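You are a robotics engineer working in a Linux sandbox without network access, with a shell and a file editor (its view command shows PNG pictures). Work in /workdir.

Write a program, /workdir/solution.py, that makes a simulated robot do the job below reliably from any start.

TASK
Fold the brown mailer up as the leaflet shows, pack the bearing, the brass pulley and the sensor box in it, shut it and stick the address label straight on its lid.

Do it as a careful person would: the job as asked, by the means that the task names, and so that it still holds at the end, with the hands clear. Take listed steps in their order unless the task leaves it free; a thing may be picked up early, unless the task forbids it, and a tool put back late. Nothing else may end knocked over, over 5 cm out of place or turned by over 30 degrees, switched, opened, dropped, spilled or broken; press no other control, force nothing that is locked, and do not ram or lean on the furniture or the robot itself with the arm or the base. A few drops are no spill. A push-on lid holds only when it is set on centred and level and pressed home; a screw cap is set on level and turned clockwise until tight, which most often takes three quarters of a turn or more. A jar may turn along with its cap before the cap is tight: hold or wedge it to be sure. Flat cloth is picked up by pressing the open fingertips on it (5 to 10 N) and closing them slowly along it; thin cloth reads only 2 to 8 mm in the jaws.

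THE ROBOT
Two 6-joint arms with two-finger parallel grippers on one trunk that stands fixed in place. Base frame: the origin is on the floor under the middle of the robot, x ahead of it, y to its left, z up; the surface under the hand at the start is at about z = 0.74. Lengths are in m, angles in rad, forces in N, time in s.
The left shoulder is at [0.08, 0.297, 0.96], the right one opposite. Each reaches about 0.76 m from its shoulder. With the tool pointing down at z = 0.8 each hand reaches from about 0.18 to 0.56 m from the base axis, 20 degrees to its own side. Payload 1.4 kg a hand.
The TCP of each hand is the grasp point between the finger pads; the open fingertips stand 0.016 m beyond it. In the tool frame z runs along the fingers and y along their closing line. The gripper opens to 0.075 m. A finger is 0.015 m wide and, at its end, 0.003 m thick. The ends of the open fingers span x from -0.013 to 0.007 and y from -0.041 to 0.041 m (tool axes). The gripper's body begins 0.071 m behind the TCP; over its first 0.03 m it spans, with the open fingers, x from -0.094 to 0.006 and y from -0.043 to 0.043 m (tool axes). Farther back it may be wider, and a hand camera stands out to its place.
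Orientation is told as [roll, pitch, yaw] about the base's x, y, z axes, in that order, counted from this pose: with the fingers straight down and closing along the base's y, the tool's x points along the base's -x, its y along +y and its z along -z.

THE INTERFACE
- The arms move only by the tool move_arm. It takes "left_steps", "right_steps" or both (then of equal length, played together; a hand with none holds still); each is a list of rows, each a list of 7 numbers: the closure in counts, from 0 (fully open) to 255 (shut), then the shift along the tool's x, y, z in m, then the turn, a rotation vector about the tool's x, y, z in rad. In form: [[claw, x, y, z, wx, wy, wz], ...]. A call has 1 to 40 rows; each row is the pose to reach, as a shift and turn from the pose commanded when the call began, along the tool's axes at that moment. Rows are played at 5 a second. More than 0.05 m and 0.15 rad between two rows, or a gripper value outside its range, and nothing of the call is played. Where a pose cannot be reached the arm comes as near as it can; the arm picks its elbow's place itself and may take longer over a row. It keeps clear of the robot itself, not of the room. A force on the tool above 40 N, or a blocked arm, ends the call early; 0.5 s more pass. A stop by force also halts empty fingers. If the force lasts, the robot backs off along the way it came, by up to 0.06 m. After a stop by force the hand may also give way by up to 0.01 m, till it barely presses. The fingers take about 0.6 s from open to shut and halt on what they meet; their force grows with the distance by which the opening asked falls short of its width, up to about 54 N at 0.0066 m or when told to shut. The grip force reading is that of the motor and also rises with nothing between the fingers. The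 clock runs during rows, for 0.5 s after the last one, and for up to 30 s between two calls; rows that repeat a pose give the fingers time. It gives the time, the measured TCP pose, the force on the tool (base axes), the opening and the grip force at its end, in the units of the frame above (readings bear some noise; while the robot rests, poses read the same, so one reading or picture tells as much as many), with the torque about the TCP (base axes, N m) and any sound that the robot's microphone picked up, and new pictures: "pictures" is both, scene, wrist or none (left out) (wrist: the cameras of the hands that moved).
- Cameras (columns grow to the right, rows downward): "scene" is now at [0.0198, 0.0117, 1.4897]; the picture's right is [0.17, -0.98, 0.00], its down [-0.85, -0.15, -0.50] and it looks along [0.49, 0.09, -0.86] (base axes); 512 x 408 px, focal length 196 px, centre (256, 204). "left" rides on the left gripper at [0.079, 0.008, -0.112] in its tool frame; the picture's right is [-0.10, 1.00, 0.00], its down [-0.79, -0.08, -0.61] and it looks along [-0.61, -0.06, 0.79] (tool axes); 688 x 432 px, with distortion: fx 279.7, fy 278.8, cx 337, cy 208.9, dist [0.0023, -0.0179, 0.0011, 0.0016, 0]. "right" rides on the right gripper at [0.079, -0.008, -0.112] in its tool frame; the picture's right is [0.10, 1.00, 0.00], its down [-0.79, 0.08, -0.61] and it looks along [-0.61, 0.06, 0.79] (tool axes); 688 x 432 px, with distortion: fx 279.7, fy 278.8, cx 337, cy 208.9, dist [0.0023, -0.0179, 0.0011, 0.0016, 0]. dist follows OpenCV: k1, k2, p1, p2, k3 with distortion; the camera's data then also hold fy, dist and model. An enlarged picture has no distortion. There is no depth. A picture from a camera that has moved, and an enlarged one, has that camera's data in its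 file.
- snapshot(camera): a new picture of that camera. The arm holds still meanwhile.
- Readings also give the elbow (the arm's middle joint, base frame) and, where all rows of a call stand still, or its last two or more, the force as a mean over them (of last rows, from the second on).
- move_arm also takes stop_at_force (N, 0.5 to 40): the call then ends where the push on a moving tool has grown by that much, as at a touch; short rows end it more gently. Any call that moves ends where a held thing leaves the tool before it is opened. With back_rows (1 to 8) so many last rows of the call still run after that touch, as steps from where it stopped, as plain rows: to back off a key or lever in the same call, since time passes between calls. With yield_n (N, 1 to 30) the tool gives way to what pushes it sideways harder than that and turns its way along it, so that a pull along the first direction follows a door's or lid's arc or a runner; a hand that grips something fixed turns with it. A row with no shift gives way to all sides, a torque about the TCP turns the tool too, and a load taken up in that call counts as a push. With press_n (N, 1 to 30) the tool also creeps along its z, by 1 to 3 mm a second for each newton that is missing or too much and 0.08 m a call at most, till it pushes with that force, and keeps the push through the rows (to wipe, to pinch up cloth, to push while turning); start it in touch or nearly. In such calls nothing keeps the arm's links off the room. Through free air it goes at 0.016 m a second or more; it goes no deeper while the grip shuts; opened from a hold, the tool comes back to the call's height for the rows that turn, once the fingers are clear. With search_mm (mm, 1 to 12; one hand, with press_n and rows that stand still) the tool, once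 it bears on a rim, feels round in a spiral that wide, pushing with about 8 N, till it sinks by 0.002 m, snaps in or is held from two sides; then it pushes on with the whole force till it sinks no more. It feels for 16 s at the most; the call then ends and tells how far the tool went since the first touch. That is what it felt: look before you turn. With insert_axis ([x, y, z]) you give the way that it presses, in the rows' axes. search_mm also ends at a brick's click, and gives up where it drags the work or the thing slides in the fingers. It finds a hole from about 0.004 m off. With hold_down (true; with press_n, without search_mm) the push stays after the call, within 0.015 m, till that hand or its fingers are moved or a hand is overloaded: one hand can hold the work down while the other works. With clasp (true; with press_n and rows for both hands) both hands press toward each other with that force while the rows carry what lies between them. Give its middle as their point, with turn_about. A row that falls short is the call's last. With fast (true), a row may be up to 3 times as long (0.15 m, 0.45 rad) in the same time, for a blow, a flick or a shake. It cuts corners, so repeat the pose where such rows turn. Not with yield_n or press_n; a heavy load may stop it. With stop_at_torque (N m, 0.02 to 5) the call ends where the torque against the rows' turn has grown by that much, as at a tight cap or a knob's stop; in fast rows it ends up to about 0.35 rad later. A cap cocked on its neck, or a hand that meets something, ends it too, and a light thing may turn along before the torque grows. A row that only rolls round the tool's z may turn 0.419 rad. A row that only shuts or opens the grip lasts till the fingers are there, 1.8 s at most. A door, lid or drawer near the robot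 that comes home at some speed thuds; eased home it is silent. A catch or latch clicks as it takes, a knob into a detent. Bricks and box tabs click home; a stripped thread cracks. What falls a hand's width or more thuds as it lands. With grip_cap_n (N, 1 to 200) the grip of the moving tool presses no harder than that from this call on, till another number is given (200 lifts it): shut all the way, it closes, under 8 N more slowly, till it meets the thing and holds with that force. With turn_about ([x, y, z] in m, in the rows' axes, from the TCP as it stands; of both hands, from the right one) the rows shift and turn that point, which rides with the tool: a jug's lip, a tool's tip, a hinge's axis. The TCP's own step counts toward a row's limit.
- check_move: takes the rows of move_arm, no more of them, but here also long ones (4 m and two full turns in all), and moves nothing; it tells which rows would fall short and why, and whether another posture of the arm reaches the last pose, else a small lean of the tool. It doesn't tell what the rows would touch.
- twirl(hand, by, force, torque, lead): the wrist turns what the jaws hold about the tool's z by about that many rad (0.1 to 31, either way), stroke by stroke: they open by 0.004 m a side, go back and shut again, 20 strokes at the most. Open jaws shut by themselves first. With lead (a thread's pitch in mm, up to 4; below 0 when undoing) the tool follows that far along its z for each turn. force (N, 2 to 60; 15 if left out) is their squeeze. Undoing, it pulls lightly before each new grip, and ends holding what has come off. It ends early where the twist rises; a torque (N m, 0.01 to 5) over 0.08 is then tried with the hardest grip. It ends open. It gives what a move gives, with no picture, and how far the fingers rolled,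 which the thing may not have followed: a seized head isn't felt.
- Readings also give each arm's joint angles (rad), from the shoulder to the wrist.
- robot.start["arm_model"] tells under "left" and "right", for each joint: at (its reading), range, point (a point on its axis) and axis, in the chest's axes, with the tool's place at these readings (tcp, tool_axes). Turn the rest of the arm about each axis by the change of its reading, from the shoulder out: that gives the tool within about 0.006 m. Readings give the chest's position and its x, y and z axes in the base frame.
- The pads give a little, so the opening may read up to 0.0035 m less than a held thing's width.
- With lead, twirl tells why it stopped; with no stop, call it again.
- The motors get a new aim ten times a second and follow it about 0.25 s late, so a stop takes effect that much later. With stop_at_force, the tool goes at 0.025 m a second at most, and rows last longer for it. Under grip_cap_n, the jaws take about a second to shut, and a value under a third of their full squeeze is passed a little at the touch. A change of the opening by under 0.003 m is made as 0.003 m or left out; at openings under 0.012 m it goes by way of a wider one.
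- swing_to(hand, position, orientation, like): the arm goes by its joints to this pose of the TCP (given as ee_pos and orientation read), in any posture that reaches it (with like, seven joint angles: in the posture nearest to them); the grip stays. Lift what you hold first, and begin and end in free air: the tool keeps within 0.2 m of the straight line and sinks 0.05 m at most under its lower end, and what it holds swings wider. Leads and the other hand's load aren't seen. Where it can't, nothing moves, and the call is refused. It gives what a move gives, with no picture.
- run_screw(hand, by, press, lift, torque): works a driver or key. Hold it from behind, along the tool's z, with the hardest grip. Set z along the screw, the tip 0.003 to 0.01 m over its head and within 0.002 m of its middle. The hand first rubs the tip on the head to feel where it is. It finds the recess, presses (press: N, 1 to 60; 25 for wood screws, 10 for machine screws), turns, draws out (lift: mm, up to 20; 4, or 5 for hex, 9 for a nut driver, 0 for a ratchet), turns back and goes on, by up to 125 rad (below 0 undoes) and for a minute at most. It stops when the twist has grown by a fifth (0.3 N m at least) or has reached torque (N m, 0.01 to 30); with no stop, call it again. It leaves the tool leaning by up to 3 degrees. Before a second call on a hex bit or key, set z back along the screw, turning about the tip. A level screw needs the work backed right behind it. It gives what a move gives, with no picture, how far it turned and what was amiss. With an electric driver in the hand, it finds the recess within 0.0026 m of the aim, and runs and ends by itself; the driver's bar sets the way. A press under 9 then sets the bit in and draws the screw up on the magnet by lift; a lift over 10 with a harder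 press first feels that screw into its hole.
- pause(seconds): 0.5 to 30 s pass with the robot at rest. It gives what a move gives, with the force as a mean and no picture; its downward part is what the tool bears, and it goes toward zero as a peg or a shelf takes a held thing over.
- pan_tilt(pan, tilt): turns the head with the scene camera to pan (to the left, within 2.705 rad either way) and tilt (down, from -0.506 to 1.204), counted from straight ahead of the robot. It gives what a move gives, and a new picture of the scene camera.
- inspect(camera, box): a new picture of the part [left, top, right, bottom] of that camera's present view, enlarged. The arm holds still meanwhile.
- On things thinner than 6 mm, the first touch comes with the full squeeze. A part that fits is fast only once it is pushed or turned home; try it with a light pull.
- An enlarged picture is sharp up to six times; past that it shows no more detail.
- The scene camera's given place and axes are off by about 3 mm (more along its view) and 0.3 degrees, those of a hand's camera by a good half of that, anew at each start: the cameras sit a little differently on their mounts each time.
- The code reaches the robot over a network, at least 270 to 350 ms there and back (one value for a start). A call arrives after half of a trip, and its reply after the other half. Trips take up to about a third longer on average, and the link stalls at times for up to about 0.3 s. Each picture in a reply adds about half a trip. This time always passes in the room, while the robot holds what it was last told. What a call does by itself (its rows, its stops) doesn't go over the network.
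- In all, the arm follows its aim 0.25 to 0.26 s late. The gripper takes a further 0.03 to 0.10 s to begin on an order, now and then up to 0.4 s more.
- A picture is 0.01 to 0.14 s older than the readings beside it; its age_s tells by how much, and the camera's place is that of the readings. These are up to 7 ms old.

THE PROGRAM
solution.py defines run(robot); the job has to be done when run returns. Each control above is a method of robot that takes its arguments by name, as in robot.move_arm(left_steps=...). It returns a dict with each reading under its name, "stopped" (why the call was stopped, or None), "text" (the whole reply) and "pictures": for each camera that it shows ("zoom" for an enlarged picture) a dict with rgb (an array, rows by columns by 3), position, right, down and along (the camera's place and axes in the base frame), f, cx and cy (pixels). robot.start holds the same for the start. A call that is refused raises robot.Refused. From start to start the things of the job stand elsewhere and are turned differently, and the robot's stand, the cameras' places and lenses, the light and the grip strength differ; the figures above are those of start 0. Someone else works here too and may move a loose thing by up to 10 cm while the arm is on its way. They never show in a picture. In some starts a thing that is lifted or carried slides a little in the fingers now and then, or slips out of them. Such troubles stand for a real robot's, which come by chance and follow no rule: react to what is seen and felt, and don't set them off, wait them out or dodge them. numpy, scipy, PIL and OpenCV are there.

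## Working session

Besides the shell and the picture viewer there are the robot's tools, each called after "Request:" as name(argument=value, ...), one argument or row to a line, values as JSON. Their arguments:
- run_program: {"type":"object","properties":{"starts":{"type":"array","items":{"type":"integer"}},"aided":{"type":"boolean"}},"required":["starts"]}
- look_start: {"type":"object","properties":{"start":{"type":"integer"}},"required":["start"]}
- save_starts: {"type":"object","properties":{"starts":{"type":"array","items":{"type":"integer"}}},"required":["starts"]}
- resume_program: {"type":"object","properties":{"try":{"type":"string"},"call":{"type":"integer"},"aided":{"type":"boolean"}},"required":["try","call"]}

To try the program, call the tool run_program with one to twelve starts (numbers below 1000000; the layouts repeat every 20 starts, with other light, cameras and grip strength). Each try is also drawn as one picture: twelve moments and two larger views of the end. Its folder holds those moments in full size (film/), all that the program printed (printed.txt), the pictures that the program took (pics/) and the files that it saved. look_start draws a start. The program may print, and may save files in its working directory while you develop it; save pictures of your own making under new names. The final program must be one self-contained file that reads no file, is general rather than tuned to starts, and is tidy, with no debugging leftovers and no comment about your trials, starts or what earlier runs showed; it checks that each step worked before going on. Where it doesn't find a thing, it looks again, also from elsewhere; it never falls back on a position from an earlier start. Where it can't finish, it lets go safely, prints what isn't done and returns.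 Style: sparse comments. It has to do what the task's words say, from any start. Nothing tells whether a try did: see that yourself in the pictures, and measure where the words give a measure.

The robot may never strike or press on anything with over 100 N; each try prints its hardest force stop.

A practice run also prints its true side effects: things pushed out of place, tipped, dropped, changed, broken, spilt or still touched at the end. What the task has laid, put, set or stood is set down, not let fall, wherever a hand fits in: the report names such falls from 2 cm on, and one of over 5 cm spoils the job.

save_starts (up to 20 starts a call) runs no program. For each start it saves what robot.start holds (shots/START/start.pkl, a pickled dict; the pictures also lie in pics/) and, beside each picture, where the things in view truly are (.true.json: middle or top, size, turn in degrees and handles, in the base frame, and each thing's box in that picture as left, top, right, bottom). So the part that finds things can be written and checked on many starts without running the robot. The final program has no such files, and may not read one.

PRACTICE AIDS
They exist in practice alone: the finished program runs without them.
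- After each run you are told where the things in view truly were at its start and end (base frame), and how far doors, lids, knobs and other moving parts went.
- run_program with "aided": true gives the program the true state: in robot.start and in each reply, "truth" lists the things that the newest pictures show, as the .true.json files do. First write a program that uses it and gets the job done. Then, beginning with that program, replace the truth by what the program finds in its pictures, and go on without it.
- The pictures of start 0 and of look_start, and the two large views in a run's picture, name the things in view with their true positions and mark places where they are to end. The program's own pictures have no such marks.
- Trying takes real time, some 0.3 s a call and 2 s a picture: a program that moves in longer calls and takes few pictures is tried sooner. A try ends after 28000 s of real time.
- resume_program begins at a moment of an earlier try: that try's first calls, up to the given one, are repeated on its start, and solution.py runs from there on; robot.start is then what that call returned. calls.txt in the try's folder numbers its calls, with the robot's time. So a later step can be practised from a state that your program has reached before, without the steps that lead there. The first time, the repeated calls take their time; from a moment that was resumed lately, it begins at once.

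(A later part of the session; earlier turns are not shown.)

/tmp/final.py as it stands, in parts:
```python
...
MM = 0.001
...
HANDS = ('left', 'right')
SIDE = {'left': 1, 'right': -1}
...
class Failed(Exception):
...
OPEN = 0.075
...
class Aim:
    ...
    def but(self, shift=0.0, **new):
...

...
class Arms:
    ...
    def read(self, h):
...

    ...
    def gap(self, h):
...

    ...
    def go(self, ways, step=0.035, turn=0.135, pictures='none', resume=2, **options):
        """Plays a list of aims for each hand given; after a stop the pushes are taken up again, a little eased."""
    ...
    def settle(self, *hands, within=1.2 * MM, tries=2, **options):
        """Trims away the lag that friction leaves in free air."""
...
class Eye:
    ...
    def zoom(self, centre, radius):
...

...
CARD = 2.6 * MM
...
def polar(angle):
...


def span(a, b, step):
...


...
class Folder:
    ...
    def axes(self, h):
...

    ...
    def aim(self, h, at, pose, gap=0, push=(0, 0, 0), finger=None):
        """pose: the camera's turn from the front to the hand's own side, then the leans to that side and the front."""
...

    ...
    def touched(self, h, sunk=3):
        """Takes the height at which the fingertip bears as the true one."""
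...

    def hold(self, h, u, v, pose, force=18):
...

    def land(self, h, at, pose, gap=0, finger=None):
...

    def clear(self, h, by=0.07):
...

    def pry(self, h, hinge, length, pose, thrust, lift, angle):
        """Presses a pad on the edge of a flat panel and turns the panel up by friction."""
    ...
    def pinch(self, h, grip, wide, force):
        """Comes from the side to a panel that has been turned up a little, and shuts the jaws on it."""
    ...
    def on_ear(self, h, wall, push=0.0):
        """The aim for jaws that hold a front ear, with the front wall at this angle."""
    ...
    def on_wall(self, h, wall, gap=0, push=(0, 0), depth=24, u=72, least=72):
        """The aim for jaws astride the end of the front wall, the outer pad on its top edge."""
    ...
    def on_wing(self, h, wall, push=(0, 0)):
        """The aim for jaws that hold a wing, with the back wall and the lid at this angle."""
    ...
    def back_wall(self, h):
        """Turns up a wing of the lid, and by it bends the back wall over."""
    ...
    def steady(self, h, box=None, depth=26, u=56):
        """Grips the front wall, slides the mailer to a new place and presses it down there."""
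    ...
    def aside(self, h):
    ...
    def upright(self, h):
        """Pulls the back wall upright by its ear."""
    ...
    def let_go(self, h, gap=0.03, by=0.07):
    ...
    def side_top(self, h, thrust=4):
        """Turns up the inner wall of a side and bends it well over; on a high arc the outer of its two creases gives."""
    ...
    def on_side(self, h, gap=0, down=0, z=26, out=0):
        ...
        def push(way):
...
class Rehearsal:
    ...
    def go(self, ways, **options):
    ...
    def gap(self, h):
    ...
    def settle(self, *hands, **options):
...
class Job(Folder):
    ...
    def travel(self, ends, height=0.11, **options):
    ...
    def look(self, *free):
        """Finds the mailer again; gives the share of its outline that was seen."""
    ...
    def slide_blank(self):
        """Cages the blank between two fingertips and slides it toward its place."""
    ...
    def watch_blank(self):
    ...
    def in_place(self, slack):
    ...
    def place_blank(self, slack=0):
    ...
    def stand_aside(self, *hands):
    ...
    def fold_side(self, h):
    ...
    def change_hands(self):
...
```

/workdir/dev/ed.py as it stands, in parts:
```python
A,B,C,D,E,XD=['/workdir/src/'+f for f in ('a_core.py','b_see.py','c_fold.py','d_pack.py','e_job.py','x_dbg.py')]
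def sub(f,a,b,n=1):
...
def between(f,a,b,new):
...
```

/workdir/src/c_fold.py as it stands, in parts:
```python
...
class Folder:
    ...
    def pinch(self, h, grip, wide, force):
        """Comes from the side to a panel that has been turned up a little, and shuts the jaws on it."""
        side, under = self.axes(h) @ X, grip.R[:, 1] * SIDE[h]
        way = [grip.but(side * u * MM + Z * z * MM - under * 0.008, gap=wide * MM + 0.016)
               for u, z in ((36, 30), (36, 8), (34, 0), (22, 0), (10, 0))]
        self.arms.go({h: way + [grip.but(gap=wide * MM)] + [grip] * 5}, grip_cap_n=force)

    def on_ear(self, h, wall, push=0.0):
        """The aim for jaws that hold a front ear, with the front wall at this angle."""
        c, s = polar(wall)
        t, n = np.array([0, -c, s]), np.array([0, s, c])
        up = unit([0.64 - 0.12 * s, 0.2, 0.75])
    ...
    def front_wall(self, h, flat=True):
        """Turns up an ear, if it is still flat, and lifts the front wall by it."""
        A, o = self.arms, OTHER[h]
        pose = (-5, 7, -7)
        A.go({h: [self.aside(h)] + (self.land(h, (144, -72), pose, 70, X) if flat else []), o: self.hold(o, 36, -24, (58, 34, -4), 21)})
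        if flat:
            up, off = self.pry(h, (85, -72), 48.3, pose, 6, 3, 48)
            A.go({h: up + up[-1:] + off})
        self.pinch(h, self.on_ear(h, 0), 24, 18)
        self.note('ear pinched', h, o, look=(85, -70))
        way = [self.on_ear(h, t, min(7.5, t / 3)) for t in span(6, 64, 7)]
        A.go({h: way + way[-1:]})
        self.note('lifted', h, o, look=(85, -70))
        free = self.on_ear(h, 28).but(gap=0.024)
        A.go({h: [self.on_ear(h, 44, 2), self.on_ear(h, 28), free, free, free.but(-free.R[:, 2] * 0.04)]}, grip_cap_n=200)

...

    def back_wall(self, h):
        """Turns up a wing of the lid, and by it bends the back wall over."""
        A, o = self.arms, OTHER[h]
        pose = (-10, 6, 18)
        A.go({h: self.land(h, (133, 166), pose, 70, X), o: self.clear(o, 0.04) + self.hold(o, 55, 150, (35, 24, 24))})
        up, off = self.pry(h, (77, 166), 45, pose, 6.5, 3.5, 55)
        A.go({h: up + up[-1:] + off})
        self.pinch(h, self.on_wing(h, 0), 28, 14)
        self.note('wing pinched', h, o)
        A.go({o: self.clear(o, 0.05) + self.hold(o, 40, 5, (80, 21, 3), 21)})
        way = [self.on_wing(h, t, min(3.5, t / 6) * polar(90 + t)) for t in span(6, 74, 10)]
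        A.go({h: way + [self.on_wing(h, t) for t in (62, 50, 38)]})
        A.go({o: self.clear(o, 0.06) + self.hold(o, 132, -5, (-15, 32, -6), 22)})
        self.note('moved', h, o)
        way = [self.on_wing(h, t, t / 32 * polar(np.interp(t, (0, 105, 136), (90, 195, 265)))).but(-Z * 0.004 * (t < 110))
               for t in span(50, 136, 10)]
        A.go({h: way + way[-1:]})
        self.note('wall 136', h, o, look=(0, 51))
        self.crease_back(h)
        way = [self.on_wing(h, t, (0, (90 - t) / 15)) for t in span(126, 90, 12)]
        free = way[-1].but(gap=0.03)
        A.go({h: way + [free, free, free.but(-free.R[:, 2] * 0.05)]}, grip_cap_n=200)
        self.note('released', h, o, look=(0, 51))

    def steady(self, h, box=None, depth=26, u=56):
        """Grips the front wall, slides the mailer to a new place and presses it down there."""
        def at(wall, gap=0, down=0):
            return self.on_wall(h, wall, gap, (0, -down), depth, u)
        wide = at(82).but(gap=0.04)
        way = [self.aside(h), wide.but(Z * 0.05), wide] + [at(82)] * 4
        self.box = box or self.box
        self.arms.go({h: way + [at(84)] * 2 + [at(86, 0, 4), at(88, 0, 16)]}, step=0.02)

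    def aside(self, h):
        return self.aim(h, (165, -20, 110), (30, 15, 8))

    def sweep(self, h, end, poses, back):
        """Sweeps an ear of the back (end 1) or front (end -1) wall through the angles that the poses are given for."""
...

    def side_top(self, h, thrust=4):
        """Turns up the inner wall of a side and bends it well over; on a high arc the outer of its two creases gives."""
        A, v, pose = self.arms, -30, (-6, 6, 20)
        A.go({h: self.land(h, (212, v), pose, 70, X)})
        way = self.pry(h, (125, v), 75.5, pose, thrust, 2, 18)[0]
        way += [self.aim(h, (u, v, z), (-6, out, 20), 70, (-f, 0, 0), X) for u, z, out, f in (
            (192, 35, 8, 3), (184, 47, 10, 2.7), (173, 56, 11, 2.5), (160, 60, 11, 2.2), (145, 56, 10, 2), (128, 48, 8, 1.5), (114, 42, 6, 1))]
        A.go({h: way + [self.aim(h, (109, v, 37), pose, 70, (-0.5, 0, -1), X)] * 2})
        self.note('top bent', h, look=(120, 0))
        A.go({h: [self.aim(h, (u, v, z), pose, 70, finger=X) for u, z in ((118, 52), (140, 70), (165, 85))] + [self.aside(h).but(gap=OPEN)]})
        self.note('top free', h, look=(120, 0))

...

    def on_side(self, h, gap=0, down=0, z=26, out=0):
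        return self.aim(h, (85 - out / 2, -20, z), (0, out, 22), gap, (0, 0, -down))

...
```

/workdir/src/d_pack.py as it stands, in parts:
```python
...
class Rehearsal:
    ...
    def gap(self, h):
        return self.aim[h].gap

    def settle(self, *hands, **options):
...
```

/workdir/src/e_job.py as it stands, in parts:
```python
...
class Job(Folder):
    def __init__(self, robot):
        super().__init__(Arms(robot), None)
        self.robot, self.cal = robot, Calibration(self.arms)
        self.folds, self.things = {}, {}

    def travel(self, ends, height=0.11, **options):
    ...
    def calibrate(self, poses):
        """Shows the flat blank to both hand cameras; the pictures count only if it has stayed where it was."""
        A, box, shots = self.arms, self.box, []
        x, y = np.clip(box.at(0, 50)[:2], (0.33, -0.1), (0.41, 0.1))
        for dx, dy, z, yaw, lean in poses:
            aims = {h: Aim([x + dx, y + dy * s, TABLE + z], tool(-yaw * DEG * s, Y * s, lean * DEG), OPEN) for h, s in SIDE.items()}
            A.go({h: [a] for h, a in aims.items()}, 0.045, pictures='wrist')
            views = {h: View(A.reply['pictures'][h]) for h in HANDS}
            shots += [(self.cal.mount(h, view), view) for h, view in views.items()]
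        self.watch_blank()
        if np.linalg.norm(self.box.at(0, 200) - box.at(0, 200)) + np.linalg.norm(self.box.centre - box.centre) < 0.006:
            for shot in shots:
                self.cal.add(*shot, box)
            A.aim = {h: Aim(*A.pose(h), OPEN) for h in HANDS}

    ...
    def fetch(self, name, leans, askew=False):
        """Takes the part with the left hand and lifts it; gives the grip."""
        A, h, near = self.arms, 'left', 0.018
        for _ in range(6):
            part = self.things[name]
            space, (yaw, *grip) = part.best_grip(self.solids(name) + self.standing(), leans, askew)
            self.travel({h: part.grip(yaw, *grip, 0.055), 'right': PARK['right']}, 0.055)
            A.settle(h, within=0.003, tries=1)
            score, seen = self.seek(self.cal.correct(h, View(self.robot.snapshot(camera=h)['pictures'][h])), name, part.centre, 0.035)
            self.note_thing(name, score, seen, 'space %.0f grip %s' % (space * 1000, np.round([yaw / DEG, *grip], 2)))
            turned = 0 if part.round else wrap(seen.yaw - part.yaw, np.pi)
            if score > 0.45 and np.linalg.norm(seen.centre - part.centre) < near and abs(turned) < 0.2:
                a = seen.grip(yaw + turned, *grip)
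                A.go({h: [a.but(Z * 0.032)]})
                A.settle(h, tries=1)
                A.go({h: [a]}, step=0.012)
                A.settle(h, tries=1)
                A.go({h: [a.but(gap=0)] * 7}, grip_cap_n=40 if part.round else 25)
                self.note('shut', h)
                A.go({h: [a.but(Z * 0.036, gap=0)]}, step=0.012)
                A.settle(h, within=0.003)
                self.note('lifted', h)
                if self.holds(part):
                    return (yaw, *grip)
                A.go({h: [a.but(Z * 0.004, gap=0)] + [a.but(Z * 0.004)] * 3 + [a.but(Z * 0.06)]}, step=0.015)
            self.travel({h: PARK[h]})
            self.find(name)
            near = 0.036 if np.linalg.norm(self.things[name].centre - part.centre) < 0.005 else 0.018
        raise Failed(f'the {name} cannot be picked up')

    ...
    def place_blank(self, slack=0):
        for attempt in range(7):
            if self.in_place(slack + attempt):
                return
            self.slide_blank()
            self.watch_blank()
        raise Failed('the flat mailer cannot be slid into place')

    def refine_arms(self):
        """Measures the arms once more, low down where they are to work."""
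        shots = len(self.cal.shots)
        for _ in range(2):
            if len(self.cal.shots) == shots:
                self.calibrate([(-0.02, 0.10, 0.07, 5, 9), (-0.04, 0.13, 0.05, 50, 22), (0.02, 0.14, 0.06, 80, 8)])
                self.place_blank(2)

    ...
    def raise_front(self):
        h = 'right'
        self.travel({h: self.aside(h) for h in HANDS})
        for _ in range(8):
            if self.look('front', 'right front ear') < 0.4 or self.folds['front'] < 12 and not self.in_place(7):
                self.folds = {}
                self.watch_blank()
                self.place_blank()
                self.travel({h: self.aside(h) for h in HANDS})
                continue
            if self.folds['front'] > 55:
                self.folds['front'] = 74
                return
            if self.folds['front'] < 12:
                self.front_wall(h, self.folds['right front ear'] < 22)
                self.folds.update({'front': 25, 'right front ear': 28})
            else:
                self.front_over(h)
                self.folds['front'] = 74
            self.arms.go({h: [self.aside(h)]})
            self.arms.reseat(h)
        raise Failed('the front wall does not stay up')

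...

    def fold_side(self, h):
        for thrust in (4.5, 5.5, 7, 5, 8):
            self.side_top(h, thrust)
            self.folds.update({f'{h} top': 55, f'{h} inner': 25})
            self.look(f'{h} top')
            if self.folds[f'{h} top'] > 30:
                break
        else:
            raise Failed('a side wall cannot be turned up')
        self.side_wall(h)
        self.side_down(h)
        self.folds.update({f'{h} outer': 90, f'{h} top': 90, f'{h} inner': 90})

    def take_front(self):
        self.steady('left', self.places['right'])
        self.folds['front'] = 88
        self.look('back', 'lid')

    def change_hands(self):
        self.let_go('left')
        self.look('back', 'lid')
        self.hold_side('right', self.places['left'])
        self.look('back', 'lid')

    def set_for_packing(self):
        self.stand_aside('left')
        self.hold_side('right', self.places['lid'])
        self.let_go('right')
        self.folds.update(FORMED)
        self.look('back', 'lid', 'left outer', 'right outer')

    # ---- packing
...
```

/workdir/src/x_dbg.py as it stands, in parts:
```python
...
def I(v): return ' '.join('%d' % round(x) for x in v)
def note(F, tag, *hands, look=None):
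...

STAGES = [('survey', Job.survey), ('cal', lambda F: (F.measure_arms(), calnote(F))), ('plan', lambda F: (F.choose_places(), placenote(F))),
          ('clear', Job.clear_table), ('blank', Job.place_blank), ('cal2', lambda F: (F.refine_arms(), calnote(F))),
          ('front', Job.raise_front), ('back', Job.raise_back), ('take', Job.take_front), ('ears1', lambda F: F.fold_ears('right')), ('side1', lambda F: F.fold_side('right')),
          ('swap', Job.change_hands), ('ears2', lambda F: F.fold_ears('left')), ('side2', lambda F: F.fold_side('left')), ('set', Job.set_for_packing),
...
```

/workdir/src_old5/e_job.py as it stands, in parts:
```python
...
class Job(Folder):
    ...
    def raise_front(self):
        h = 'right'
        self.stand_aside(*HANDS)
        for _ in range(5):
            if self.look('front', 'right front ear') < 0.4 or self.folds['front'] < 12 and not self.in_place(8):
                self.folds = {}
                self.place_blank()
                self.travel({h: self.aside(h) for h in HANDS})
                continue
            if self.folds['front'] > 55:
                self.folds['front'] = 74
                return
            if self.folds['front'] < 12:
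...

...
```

```bash
cd /workdir; ./lg 092_start110 'places|cal |==' | cut -c1-170; ls runs/092_start110 runs/092_start110/film; ls runs/092_start110/pics | tr '\n' ' '; grep -n "" runs/092_start110/calls.txt | sed -n '112,122p' | cut -c1-250
```

```text
## 092_start110
== survey: call 9 sim 23 real 70
cal [3, 3] [ 0.4 -1.3 1.1 -2.4 2. -1. ] [ 1.2 0.7 -1. -0.7 -1.8 -1.5] [-6.3 0.3 -0.2]
== cal: call 15 sim 45 real 137
places {'walls': '340 90 -90', 'right': '405 110 -90', 'left': '405 -10 -90', 'lid': '410 15 -90'} space 18 18 18 pivot 381 90 leaflet 680 16 -90 edges 200 648
== plan: call 15 sim 45 real 145
== clear: call 45 sim 107 real 258
== blank: call 76 sim 185 real 392
cal [6, 6] [ 0.3 -0.6 0.8 -3. 2. -0.8] [ 0.6 1. -1.5 -0.6 -1.8 -2.1] [-10. 2.3 0.9]
== cal2: call 82 sim 210 real 446
runs/092_start110:
calls.txt
film
film.png
log.txt
pics
printed.txt
solution.py
state_blank.pkl
state_cal.pkl
state_cal2.pkl
state_clear.pkl
state_plan.pkl
state_survey.pkl

runs/092_start110/film:
00_0s.png
01_27s.png
02_55s.png
03_78s.png
04_102s.png
05_139s.png
06_167s.png
07_215s.png
08_271s.png
09_341s.png
10_405s.png
11_476s.png
000_left.json 000_left.png 000_right.json 000_right.png 000_scene.json 000_scene.png 002_scene.json 002_scene.png 003_zoom.json 003_zoom.png 004_zoom.json 004_zoom.png 005_zoom.json 005_zoom.png 006_zoom.json 006_zoom.png 007_zoom.json 007_zoom.png 009_zoom.json 009_zoom.png 012_left.json 012_left.png 012_right.json 012_right.png 014_left.json 014_left.png 014_right.json 014_right.png 015_left.json 015_left.png 015_right.json 015_right.png 018_zoom.json 018_zoom.png 023_left.json 023_left.png 040_left.json 040_left.png 055_zoom.json 055_zoom.png 056_zoom.json 056_zoom.png 057_zoom.json 057_zoom.png 058_zoom.json 058_zoom.png 072_zoom.json 072_zoom.png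 085_zoom.json 085_zoom.png 097_zoom.json 097_zoom.png 100_left.json 100_left.png 100_right.json 100_right.png 101_left.json 101_left.png 101_right.json 101_right.png 102_left.json 102_left.png 102_right.json 102_right.png 105_zoom.json 105_zoom.png 109_zoom.json 109_zoom.png 119_zoom.json 119_zoom.png 131_zoom.json 131_zoom.png 134_zoom.json 134_zoom.png 144_zoom.json 144_zoom.png 147_zoom.json 147_zoom.png 157_zoom.json 157_zoom.png 166_zoom.json 166_zoom.png 175_zoom.json 175_zoom.png 185_zoom.json 185_zoom.png 187_zoom.json 187_zoom.png 196_zoom.json 196_zoom.png 201_scene.json 201_scene.png 112:112 301.8 s move_arm
113:113 306.6 s move_arm
114:114 306.9 s inspect
115:115 312.9 s move_arm
116:116 313.3 s inspect
117:117 319.6 s move_arm
118:118 323.5 s move_arm
119:119 326.4 s move_arm
120:120 332.5 s move_arm
121:121 335.6 s move_arm
122:122 338.2 s move_arm
```

```bash
cd /workdir; python3 dev/mont.py 2 0.8 runs/092_start110/film/10_405s.png runs/092_start110/pics/131_zoom.png runs/092_start110/pics/157_zoom.png runs/092_start110/pics/102_right.png; cat runs/092_start110/printed.txt | head -20 | cut -c1-300; ./lg 092 'edge: r\((9|6|7|8)[0-9] -[567]' | cut -c1-120
```

```text
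## 092_start100
 57 [150] edge: r(71 -60 15) e(-28 9 5) g70 F(-3 4 -2) l(39 -23 4) e(3 1 -2) g0 F(0 1 22)
 59 [157] edge: r(91 -68 9) e(-7 1 -1) g70 F(6 1 -1) l(39 -24 4) e(3 0 -2) g0 F(0 0 23)
## 092_start104
 76 [198] edge: r(69 -60 18) e(-29 8 6) g70 F(0 0 -2) l(40 -25 5) e(4 -1 -1) g0 F(1 -1 24)
 78 [205] edge: r(93 -67 13) e(-5 1 1) g71 F(6 1 -1) l(40 -25 5) e(4 -1 -1) g0 F(1 1 24)
## 092_start107
## 092_start108
## 092_start110
 86 [226] edge: r(93 -69 10) e(-6 -1 -1) g70 F(-1 2 -3) l(39 -25 3) e(3 -1 -3) g0 F(-1 1 20)
 94 [254] edge: r(93 -68 9) e(-5 0 -2) g71 F(5 0 -1) l(39 -25 3) e(3 -1 -3) g0 F(-1 0 22)
118 [324] edge: r(90 -68 11) e(-8 1 0) g70 F(3 -2 0) l(40 -27 3) e(4 -3 -3) g0 F(-1 1 22)
126 [352] edge: r(93 -68 9) e(-5 0 -1) g70 F(5 -1 0) l(39 -27 3) e(3 -3 -3) g0 F(0 0 21)
134 [380] edge: r(93 -69 10) e(-5 -1 -1) g70 F(2 3 -2) l(39 -26 3) e(3 -2 -3) g0 F(-1 2 21)
142 [409] edge: r(93 -68 9) e(-6 0 -2) g70 F(5 1 -1) l(38 -27 3) e(2 -3 -3) g0 F(-1 -1 23)
## 092_start112
 91 [239] edge: r(66 -60 20) e(-32 9 8) g70 F(-1 1 -1) l(37 -25 3) e(1 -1 -3) g0 F(1 0 22)
 93 [246] edge: r(93 -69 11) e(-5 -1 -1) g71 F(7 -2 -1) l(37 -25 3) e(1 -1 -3) g0 F(1 0 23)
## 092_start114
 66 [176] edge: r(61 -59 29) e(-38 9 16) g70 F(1 -2 1) l(40 -17 3) e(4 7 -3) g0 F(-1 0 19)
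 68 [183] edge: r(94 -68 18) e(-4 1 5) g71 F(2 4 -2) l(40 -17 3) e(4 7 -4) g0 F(1 1 19)
## 092_start115
 69 [176] edge: r(96 -70 12) e(-2 -1 -3) g70 F(5 -2 -1) l(41 -26 3) e(5 -2 -4) g0 F(1 0 24)
 79 [208] edge: r(68 -60 25) e(-30 9 11) g70 F(0 0 0) l(45 -28 2) e(9 -4 -4) g0 F(0 0 25)
 81 [216] edge: r(94 -68 16) e(-5 1 2) g70 F(5 0 -2) l(45 -28 2) e(9 -4 -4) g0 F(-1 1 26)
## 092_start116
 86 [260] edge: r(93 -67 10) e(-5 2 -1) g70 F(5 -1 0) l(39 -26 5) e(3 -2 -1) g0 F(1 1 25)
 98 [299] edge: r(90 -67 15) e(-8 2 3) g70 F(7 -2 1) l(42 -22 6) e(6 2 0) g0 F(0 -1 26)
## 092_start117
 88 [224] edge: r(93 -69 10) e(-6 0 -2) g70 F(3 2 -2) l(41 -25 5) e(5 -1 -1) g0 F(0 0 24)
## 092_start118
 76 [192] edge: r(71 -59 19) e(-27 10 7) g70 F(0 0 -3) l(39 -25 1) e(3 -1 -5) g0 F(0 1 21)
 78 [199] edge: r(94 -67 13) e(-4 2 0) g71 F(5 -1 -1) l(39 -25 1) e(3 -1 -5) g0 F(0 0 20)
## 092_start119
 84 [206] edge: r(75 -62 19) e(-23 7 4) g69 F(1 1 -2) l(41 -22 2) e(5 2 -4) g0 F(0 1 21)
 86 [214] edge: r(97 -70 13) e(-2 -1 -1) g70 F(6 -1 -2) l(41 -22 2) e(5 2 -4) g0 F(0 0 22)
```

View /tmp/m.png

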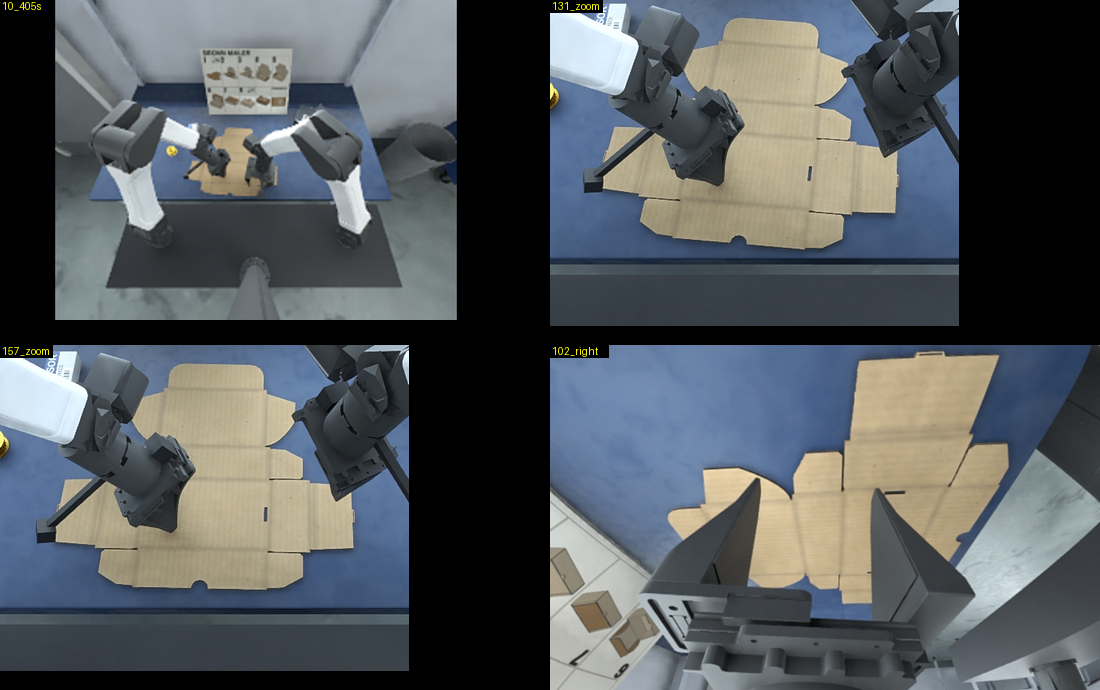

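```bash
cd /workdir; cp -r src src_old7; cat > /tmp/e1.py <<'EOF'
exec(open('/workdir/dev/ed.py').read())
between(C, "    def steady(self", "    def aside(self", '''    def steady(self, h, box=None, depth=26, u=56):
        """Grips the front wall, slides the mailer to a new place and presses it down there; False if the jaws miss it."""
        def at(wall, gap=0, down=0):
            return self.on_wall(h, wall, gap, (0, -down), depth, u)
        A, wide = self.arms, at(73).but(gap=0.05)
        A.go({h: [self.aside(h), wide.but(Z * 0.055), wide, at(77).but(gap=0.03)] + [at(82)] * 4})
        if A.gap(h) < CARD / 2:
            return False
        self.box = box or self.box
        A.go({h: [at(84)] * 2 + [at(86, 0, 4), at(88, 0, 16)]}, step=0.02)
        return A.gap(h) > CARD / 2

''')
between(C, "    def side_top(self", "    def on_side(self", '''    def side_top(self, h, thrust=5.5, lower=0):
        """Turns up the inner wall of a side and bends it well over; on a high arc the outer of its two creases gives."""
        A, v, pose = self.arms, -30, (-6, 6, 20)
        A.go({h: self.land(h, (212, v), pose, 70, X)})
        way = self.pry(h, (125, v), 75.5, pose, thrust, 2, 24)[0]
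        way += [self.aim(h, (u, v, z - lower * share), (-6, out, 20), 70, (-f, 0, 0), X) for u, z, out, f, share in (
            (187, 40, 8, thrust, 0.4), (180, 48, 10, 0.9 * thrust, 0.7), (171, 54, 11, 4, 1), (159, 57, 11, 3, 1), (145, 55, 10, 2.2, 1),
            (128, 48, 8, 1.5, 0.4), (114, 42, 6, 1, 0))]
        A.go({h: way + [self.aim(h, (109, v, 37), pose, 70, (-0.5, 0, -1), X)] * 2})
        self.note('top bent', h, look=(120, 0))
        A.go({h: [self.aim(h, (u, v, z), pose, 70, finger=X) for u, z in ((118, 52), (140, 70), (165, 85))] + [self.aside(h).but(gap=OPEN)]})

    def side_wall(self, h):
        """Lifts the outer wall by its edge till it stays ajar, then gets under it; gives whether it has come upright."""
        A = self.arms

        def at(u, z, push=(0, 0)):
            return self.aim(h, (u, -20, z), (0, 42, 22), 75, (push[0], 0, push[1]), X)

        def arc(t, radius, thrust=0.0):
            across = np.interp(t, (0, 20, 35, 90), (0.5, 3, 4.3, 4))
            return at(*(88.3, 1.3) + radius * polar(t) + 2 * polar(t - 90), across * polar(t + 90) - thrust * polar(t))

        A.go({h: [at(185, 50), at(168, 20), at(160, 8), at(156, 4)]})
        A.settle(h, tries=1)
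        way = [at(u, 3, (-f, 0)) for u, f in ((149, 0.5), (143, 2), (142, 4.5))]
        way += [arc(t, 54, np.interp(t, (25, 55), (4.5, 2.5))) for t in (5, 9, 14, 22, 31, 40, 48, 55, 55)]
        A.go({h: way})
        self.note('side ajar', h, look=(120, 0))
        way = [at(128, 38), at(140, 28), at(154, 22), at(154, 9), at(146, 6), at(136, 6)]
        for _ in range(3):
            way += [arc(t, np.interp(t, (12, 50, 90), (43, 41, 39))) for t in span(12, 92, 10)]
            A.go({h: way + way[-1:]})
            self.note('side up', h, look=(85, 0))
            if ((A.pose(h)[0] - way[-1].p) @ self.axes(h) < (0.014, 0.03, 0.008)).all():
                return True
            way = [at(106, 46), at(128, 38), at(144, 24), at(140, 10)]
        return False

    def side_down(self, h):
        """Squeezes the inner wall down over the ears, then rolls and drags it lower till its tab clicks into the slot."""
        A = self.arms

        def at(z, out, gap, inward, down):
            return self.aim(h, (90, -20, z), (0, out, 22), gap, (-inward, 0, -down), X)

        def rolled(roll, down, grip):
            return self.on_side(h, 0, down, 20, -roll).but(twist=SIDE[h] * self.box.v * min(1, roll / 8) * grip / 30)

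        def there_and_back(most, grip):
            return ((grip, [rolled(roll, 7 + roll / 3, grip) for roll in (0, *span(0, most, 5), most, most)]),
                    (12, [rolled(roll, 5, 10) for roll in (*span(most, 0, 6), 0, 0)]))

        def strokes():
            for ridge in (0, 26, 30, 30):
                if ridge:
                    yield 200, [at(22, 8, 20, 1, 1), at(27, 22, 26, 3, 1), at(32, 40, 27, 3, 1)] + [
                        at(31, 40, 24, 2, down) for down in (3, 8, ridge, ridge, 8, 2)]
                    yield 200, [at(33, 38, 28, 3, 1), at(37, 27, 36, 3.5, 1)] + squeeze[2:]
                yield from there_and_back(20 if h == 'right' else 11, 20)
                yield from there_and_back(14 if h == 'right' else 9, 54)

        squeeze = [at(39, 34, 44, 4, 1), at(37, 27, 42, 3.5, 1), at(33, 20, 40, 3, 1.5), at(26, 10, 38, 2, 3), at(20, 2, 36, 1, 3)]
        squeeze += [at(20, 0, gap, 1, 2) for gap in (28, 20, 14)] + [rolled(0, 2, 0)] * 7
        A.clicked = False
        A.go({h: [at(40, 40, 56, 4, 0.5)] + squeeze[:5]}, grip_cap_n=200)
        A.go({h: squeeze[5:]}, grip_cap_n=14)
        self.note('stroke 0', h, look=(85, 0))
        for k, (grip, way) in enumerate(strokes()):
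            off = (A.pose(h)[0] - self.on_side(h, z=20).p) @ self.axes(h)
            if A.clicked or k % 6 == 0 and not (2 * CARD < A.gap(h) < 0.03 and (abs(off) < (0.02, 0.03, 0.02)).all()):
                break
            A.go({h: way}, grip_cap_n=grip)
            self.note('stroke %d' % (k + 1), h, look=(85, 0))
        A.go({h: [self.on_side(h, 0, 4, 20)] * 2}, grip_cap_n=20)
        A.go({h: [self.on_side(h, 44, 0, 20)] * 3 + [self.on_side(h, 44, z=75)]}, grip_cap_n=200)

''')
sub(D, '''        return self.aim[h].gap
''', '''        return max(self.aim[h].gap, 3 * CARD)
''')
between(E, "    def fold_side(self", "    def change_hands(self", '''    def fold_side(self, h):
        for thrust, lower in ((5.5, 0), (6.5, 3), (5, 6), (7.5, 9), (6, 12), (8.5, 12)):
            self.side_top(h, thrust, lower)
            self.folds.update({f'{h} top': 55, f'{h} inner': 8})
            self.look(f'{h} top')
            if self.folds[f'{h} top'] > 30:
                break
        else:
            raise Failed('a side wall cannot be turned up')
        for _ in range(4):
            if self.side_wall(h):
                self.side_down(h)
            self.stand_aside(h)
            self.folds.update({f'{h} outer': 75, f'{h} top': 75, f'{h} inner': 75})
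            self.look(f'{h} outer')
            if self.folds[f'{h} outer'] > 74:
                self.folds.update({f'{h} outer': 90, f'{h} top': 90, f'{h} inner': 90})
                return
        raise Failed('a side wall does not latch')

    def take_front(self):
        for _ in range(4):
            if self.steady('left', self.places['right']):
                self.folds['front'] = 88
                self.look('back', 'lid')
                return
            self.let_go('left')
            self.look('front', 'back', 'lid')
        raise Failed('the front wall cannot be gripped')

''')
sub(E, '''        for attempt in range(7):
            if self.in_place(slack + attempt):
                return
            self.slide_blank()
            self.watch_blank()
        raise Failed''', '''        for attempt in range(9):
            if self.in_place(slack + 1.8 * attempt):
                self.slack = max(self.slack, slack + 1.8 * attempt)
                return
            self.slide_blank()
            self.watch_blank()
        raise Failed''')
sub(E, "        self.folds, self.things = {}, {}\n", "        self.folds, self.things, self.slack = {}, {}, 0.0\n")
sub(E, "self.place_blank(2)", "self.place_blank(self.slack + 2)")
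sub(E, "not self.in_place(7):", "not self.in_place(self.slack + 7):")
sub(E, '''                self.watch_blank()
                self.place_blank()
''', '''                self.watch_blank()
                self.place_blank(self.slack)
''')
sub(E, '''        A, h, near = self.arms, 'left', 0.018
''', '''        A, h, stayed = self.arms, 'left', False
''')
sub(E, '''            if score > 0.45 and np.linalg.norm(seen.centre - part.centre) < near and abs(turned) < 0.2:
                a = seen.grip(yaw + turned, *grip)
''', '''            sure = score > 0.45 and np.linalg.norm(seen.centre - part.centre) < 0.018 and abs(turned) < 0.2
            if sure or stayed:
                a = seen.grip(yaw + turned, *grip) if sure else part.grip(yaw, *grip)
''')
sub(E, '''            near = 0.036 if np.linalg.norm(self.things[name].centre - part.centre) < 0.005 else 0.018
''', '''            stayed = np.linalg.norm(self.things[name].centre - part.centre) < 0.005
''')
EOF
python3 /tmp/e1.py; cat dev/ed.py; cat mk; ./lg 092_start108 'sensor|FAIL' | cut -c1-150 | tail -16
```

```text
A,B,C,D,E,XD=['/workdir/src/'+f for f in ('a_core.py','b_see.py','c_fold.py','d_pack.py','e_job.py','x_dbg.py')]
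def sub(f,a,b,n=1):
    s=open(f).read(); assert s.count(a)>=1,(f,a); open(f,'w').write(s.replace(a,b) if n==0 else s.replace(a,b,n))
def between(f,a,b,new):
    s=open(f).read(); i=s.index(a); j=s.index(b,i+1); open(f,'w').write(s[:i]+new+s[j:])
#!/bin/bash
cd /workdir; (cat src/a_core.py src/b_see.py src/c_fold.py src/d_pack.py src/e_job.py src/x_dbg.py; echo; echo "$2"; echo "def run(robot): staged(robot, STAGES, '$1')") > solution.py; python3 -m py_compile solution.py; python3 -m pyflakes solution.py 2>/dev/null | head
## 092_start108
 12 sensor box 0.77 (692 275) err(3 -1 0) tilt 0 
 34 sensor box 0.44 (714 303) err(25 27 124) tilt 0 space 13 grip [51. 42. 14. 0.08]
 36 sensor box 0.87 (692 275) err(3 -1 0) tilt 0 
 38 sensor box 0.45 (714 304) err(25 28 124) tilt 0 space 13 grip [51. 42. 14. 0.08]
 40 sensor box 0.87 (692 275) err(3 -1 0) tilt 0 
 43 sensor box 0.40 (714 303) err(25 27 124) tilt 0 space 13 grip [51. 42. 14. 0.08]
 45 sensor box 0.87 (692 275) err(3 -1 0) tilt 0 
 47 sensor box 0.43 (714 304) err(25 28 124) tilt 0 space 13 grip [51. 42. 14. 0.08]
 49 sensor box 0.87 (692 275) err(3 -1 0) tilt 0 
 51 sensor box 0.41 (715 304) err(26 28 124) tilt 0 space 13 grip [51. 42. 14. 0.08]
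 53 sensor box 0.87 (692 276) err(3 0 0) tilt 0 
 55 sensor box 0.40 (715 303) err(26 27 124) tilt 0 space 13 grip [51. 42. 14. 0.08]
 57 sensor box 0.87 (692 276) err(3 0 0) tilt 0 
FAILED the sensor box cannot be picked up
```

```bash
cd /workdir; cat > /tmp/e2.py <<'EOF'
exec(open('/workdir/dev/ed.py').read())
between(E, "        for _ in range(4):\n            if self.side_wall(h):", "        raise Failed('a side wall does not latch')", '''        standing = False
        for _ in range(4):
            latched = (standing or self.side_wall(h)) and self.side_down(h)
            self.stand_aside(h)
            self.folds.update({f'{h} outer': 75, f'{h} top': 75, f'{h} inner': 75})
            self.look(f'{h} outer', 'back', 'lid')
            standing = self.folds[f'{h} outer'] > 74
            if standing and latched:
                self.folds.update({f'{h} outer': 90, f'{h} top': 90, f'{h} inner': 90})
                return
''')
sub(C, '''[self.on_side(h, 44, z=75)]}, grip_cap_n=200)
''', '''[self.on_side(h, 44, z=75)]}, grip_cap_n=200)
        return A.clicked
''')
sub(C, '''        self.arms.go({h: way + [grip.but(gap=wide * MM)] + [grip] * 5}, grip_cap_n=force)
''', '''        self.arms.go({h: way + [grip.but(gap=wide * MM)] + [grip] * 5}, grip_cap_n=force)
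        if self.arms.gap(h) > CARD / 2:
            return True
        self.arms.go({h: way[::-1]}, grip_cap_n=200)
        return False
''')
sub(C, '''        self.pinch(h, self.on_ear(h, 0), 24, 18)
        self.note('ear pinched', h, o, look=(85, -70))
''', '''        if not self.pinch(h, self.on_ear(h, 0), 24, 18):
            return
        self.note('ear pinched', h, o, look=(85, -70))
''')
sub(C, '''        A.go({h: self.land(h, (133, 166), pose, 70, X), o: self.clear(o, 0.04) + self.hold(o, 55, 150, (35, 24, 24))})
        up, off = self.pry(h, (77, 166), 45, pose, 6.5, 3.5, 55)
        A.go({h: up + up[-1:] + off})
        self.pinch(h, self.on_wing(h, 0), 28, 14)
''', '''        A.go({h: self.land(h, (133, 166), pose, 70, X), o: self.clear(o, 0.04) + self.hold(o, 55, 150, (35, 24, 24))})
        up, off = self.pry(h, (77, 166), 45, pose, 6.5, 3.5, 55)
        A.go({h: up + up[-1:] + off})
        if not self.pinch(h, self.on_wing(h, 0), 28, 14):
            return
''')
sub(E, '''        for _ in range(2):
            self.back_wall('right')''', '''        for _ in range(5):
            self.back_wall('right')''')
sub(XD, '''STAGES = [''', '''VARIANTS = [('base', (-5, 7, -7), 6, 3, 11, 5), ('base', (-5, 7, -7), 6, 3, 11, 5), ('out0', (-5, 0, -7), 6, 3, 11, 5), ('level', (-5, 7, 0), 6, 3, 11, 5),
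            ('out15', (-5, 15, -7), 6, 3, 11, 5), ('t4', (-5, 7, -7), 4, 2, 11, 3), ('t9', (-5, 7, -7), 9, 3, 11, 5), ('flat', (-5, 1, 0), 6, 3, 11, 5),
            ('near', (-5, 7, -7), 6, 3, 6, 3), ('front', (-5, 7, 7), 6, 3, 11, 5), ('out-6', (-5, -6, -4), 6, 3, 11, 5), ('base', (-5, 7, -7), 6, 3, 11, 5)]


def pry_test(F):
    h, o, A = 'right', 'left', F.arms
    F.travel({k: F.aside(k) for k in HANDS}); F.look()
    A.go({o: F.hold(o, 36, -24, (58, 34, -4), 21)})
    hinge, length, rise = np.array([85, -72, 0.]), 48.3, F.rise[h]
    for name, pose, thrust, lift, far, down in VARIANTS:
        def at(t, out=0.0, push=(0, 0), spin=(0, 0)):
            c, s = polar(t)
            radial, across = s * Z + c * X, c * Z - s * X
            f = -push[0] * X - push[1] * Z - spin[0] * radial + spin[1] * across
            return F.aim(h, hinge + (length + out) * radial, pose, 70, f, X)

        def tip():
            return I((A.pose(h)[0] - at(0).p) @ F.axes(h) / MM)

        def turning(angles):
            return [at(t, spin=(thrust * (1 - t / 300), lift * min(1, 0.15 + t / 12))) for t in angles]
        F.rise[h] = rise
        A.go({h: F.land(h, (133.3 + far, -72), pose, 70, X)})
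        F.touched(h); out = '%-6s land(%s) rise %.0f' % (name, tip(), F.rise[h] / MM)
        way = [at(0, s * far / 11, (f, down)) for s, f in ((10, 1), (10, 2), (8, 3), (4, 3.5), (0, 3.5), (0, min(thrust, 4.5)))]
        way += [at(0, 0, (f, down)) for f in span(min(thrust, 5.5), thrust, 2)]
        A.go({h: way}); out += ' push(%s)' % tip()
        way = [at(0, 0, (thrust, d * down / 5)) for d in (3, 1, 0)] + turning(8 * np.array([0.12, 0.37, 0.62]))
        for t in (7, 10, 13, 17):
            A.go({h: way + turning([t])}); way = []
            F.eye.zoom(F.box.at(110, -75), 0.04)
            ear = [x['now'] for x in A.robot.last.get('truth', []) if x['name'].endswith('right front ear')] or [-9]
            out += ' %d(%s)%.1f' % (t, tip(), ear[0])
            if ear[0] > 3.5 or (at(0).p - A.pose(h)[0]) @ F.axes(h) @ X > 0.018: break
        print(out)
        A.go({h: [at(6, spin=(1, 0)), at(8, 8), at(20, 14).but(Z * 0.02)]})
    F.rise[h] = rise
    A.go({h: [F.aside(h)], o: F.clear(o, 0.03) + [F.aside(o)]})


STAGES = [''')
sub(XD, "          ('front', Job.raise_front)", "          ('pry', pry_test), ('front', Job.raise_front)")
EOF
python3 /tmp/e2.py; ./mk side2 'PEEK=("top bent","side ajar","side up","stroke 0")'; cat dev/smoke.py | head -60; time python3 dev/smoke.py 1 dbg 2>&1 | tail -30
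```

```text
"""Runs every step against a mock robot and mock perception, to catch programming errors."""
import sys,pickle,traceback,subprocess,time
subprocess.run(['/workdir/mkfinal','/tmp/final.py'])
if len(sys.argv)>2:
    src=''.join(open('/workdir/src/'+f).read() for f in ('a_core.py','b_see.py','c_fold.py','d_pack.py','e_job.py','f_run.py'))+open('/workdir/src/x_dbg.py').read().replace("sys.stdout = open('log.txt', 'w', buffering=1)","sys.stdout=open('/dev/null','w')")
else: src=open('/tmp/final.py').read()
exec(compile(src,'final','exec'))
rng=np.random.default_rng(int(sys.argv[1]))
start=pickle.load(open('/workdir/shots/3/start.pkl','rb'))
class Mock:
    class Refused(Exception): pass
    def __init__(s): s.start=start; s.r=dict(start); s.n=0; s.last=s.seen=start
    def out(s): s.n+=1; s.r=dict(s.r,stopped=None,text='click' if rng.random()<0.2 else '',pictures={**start['pictures'],'zoom':start['pictures']['scene']}); return s.r
    def move_arm(s,pictures=None,left_steps=None,right_steps=None,**k):
        s.r=dict(s.r)
        if left_steps and right_steps: assert len(left_steps)==len(right_steps)
        for h,rows in (('left',left_steps),('right',right_steps)):
            if not rows: continue
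            a=np.array(rows); assert 1<=len(a)<=40 and a.shape[1]==7 and np.isfinite(a).all() and (a[:,0]>=0).all() and (a[:,0]<=255).all()
            P=np.vstack([np.zeros(3),a[:,1:4]]); assert np.linalg.norm(np.diff(P,axis=0),axis=1).max()<0.05
            Q=Rotation.from_rotvec(np.vstack([np.zeros(3),a[:,4:]])); assert (Q[:-1].inv()*Q[1:]).magnitude().max()<0.15
            R=Rotation.from_euler('xyz',s.r[h+'_orientation']).as_matrix()@DOWN
            s.r[h+'_ee_pos']=list(s.r[h+'_ee_pos']+R@a[-1,1:4]); s.r[h+'_orientation']=list(Rotation.from_matrix(R@rot(a[-1,4:])@DOWN).as_euler('xyz'))
            s.r[h+'_finger_gap']=max(0.075*(1-a[-1,0]/255),rng.choice([0.002,0.005,0.044,0.044,0.044]))
        return s.out()
    def __getattr__(s,n): return lambda **k: s.out()
WHERE={'bearing':(0.3,0.2),'pulley':(0.5,0.3),'sensor box':(0.6,0.2),'label':(0.5,-0.33)}
def search_mailer(view,guess,folds,reach,turn): return Box((0.42,0.05),-1.0) if turn>90 else guess
def scan_folds(view,box,folds,free): return {**folds,**{k:np.float64(rng.choice([0,30,folds.get(k,0),folds.get(k,0),folds.get(k,0)])) for k in free}}
def fit_mailer(view,box,folds,free=()): return box,folds,np.float64(rng.choice([0.1]+[0.9]*12))
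def spot(view,name,centre,reach,step,yaws,packed=False): return np.float32(rng.choice([0.2]+[0.9]*8)),Box(WHERE[name] if reach>0.1 else centre,-1.5)
def find_leaflet(v): return Box((0.75,0),-np.pi/2)
def table_edge(v,s,w): return np.array([0.2,0.6,TABLE])
def place_camera(view,box,span): return (view.at,view.R,np.eye(6)*1e-6) if rng.random()<0.7 else None
Eye.gauge=lambda s,b:None
m=Mock(); F=Job(m); t=time.time()
steps=[('survey',),('measure_arms',),('choose_places',),('clear_table',),('place_blank',),('refine_arms',),('raise_front',),('front_wall','right',np.False_),('raise_back',),('take_front',),('fold_ears','right'),('fold_side','right'),('side_wall','right'),('side_down','right'),('change_hands',),('fold_ears','left'),('fold_side','left'),('set_for_packing',),
 ('pack','bearing'),('pack','pulley'),('pack','sensor box'),('fold_wings',),('flap','right'),('close_lid',),('stick_label',),('rub_label',),('give_up',)]
for n,*a in steps:
    try: getattr(F,n)(*a)
    except Failed as e: print(n,'failed:',e,file=sys.stderr); F.give_up()
    except Exception: print(n,traceback.format_exc()[-500:],file=sys.stderr)
run(Mock())
print('calls',m.n,'t %.0f'%(time.time()-t),file=sys.stderr)
1915 lines
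stick_label failed: the label is not seen on the lid
calls 362 t 51
real	0m53.366s
user	0m52.889s
sys	0m0.345s
```

```bash
cd /workdir; cat > /tmp/e3.py <<'EOF'
exec(open('/workdir/dev/ed.py').read())
sub(C, '''    def back_wall(self, h):
        """Turns up a wing of the lid, and by it bends the back wall over."""''', '''    def back_wall(self, h, flat=True):
        """Turns up a wing of the lid, if it is still flat, and by it bends the back wall over; False if the jaws miss it."""''')
sub(C, '''        A.go({h: self.land(h, (133, 166), pose, 70, X), o: self.clear(o, 0.04) + self.hold(o, 55, 150, (35, 24, 24))})
        up, off = self.pry(h, (77, 166), 45, pose, 6.5, 3.5, 55)
        A.go({h: up + up[-1:] + off})
        if not self.pinch(h, self.on_wing(h, 0), 28, 14):
            return
''', '''        A.go({h: self.land(h, (133, 166), pose, 70, X)[:10 if flat else 1], o: self.clear(o, 0.04) + self.hold(o, 55, 150, (35, 24, 24))})
        if flat:
            up, off = self.pry(h, (77, 166), 45, pose, 6.5, 3.5, 55)
            A.go({h: up + up[-1:] + off})
        if not self.pinch(h, self.on_wing(h, 0), 28, 14):
            return False
''')
sub(C, '''        self.note('released', h, o, look=(0, 51))
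''', '''        self.note('released', h, o, look=(0, 51))
        return True
''')
sub(E, '''            self.back_wall('right')
            self.folds.update({'back': 86, 'right wing': 30})
''', '''            if self.back_wall('right', self.folds.get('right wing', 0) < 22):
                self.folds.update({'back': 86, 'right wing': 5})
''')
EOF
python3 /tmp/e3.py; ./mk side2 'PEEK=("top bent","side ajar","side up","stroke 0")'
```

```text
(no output)
```

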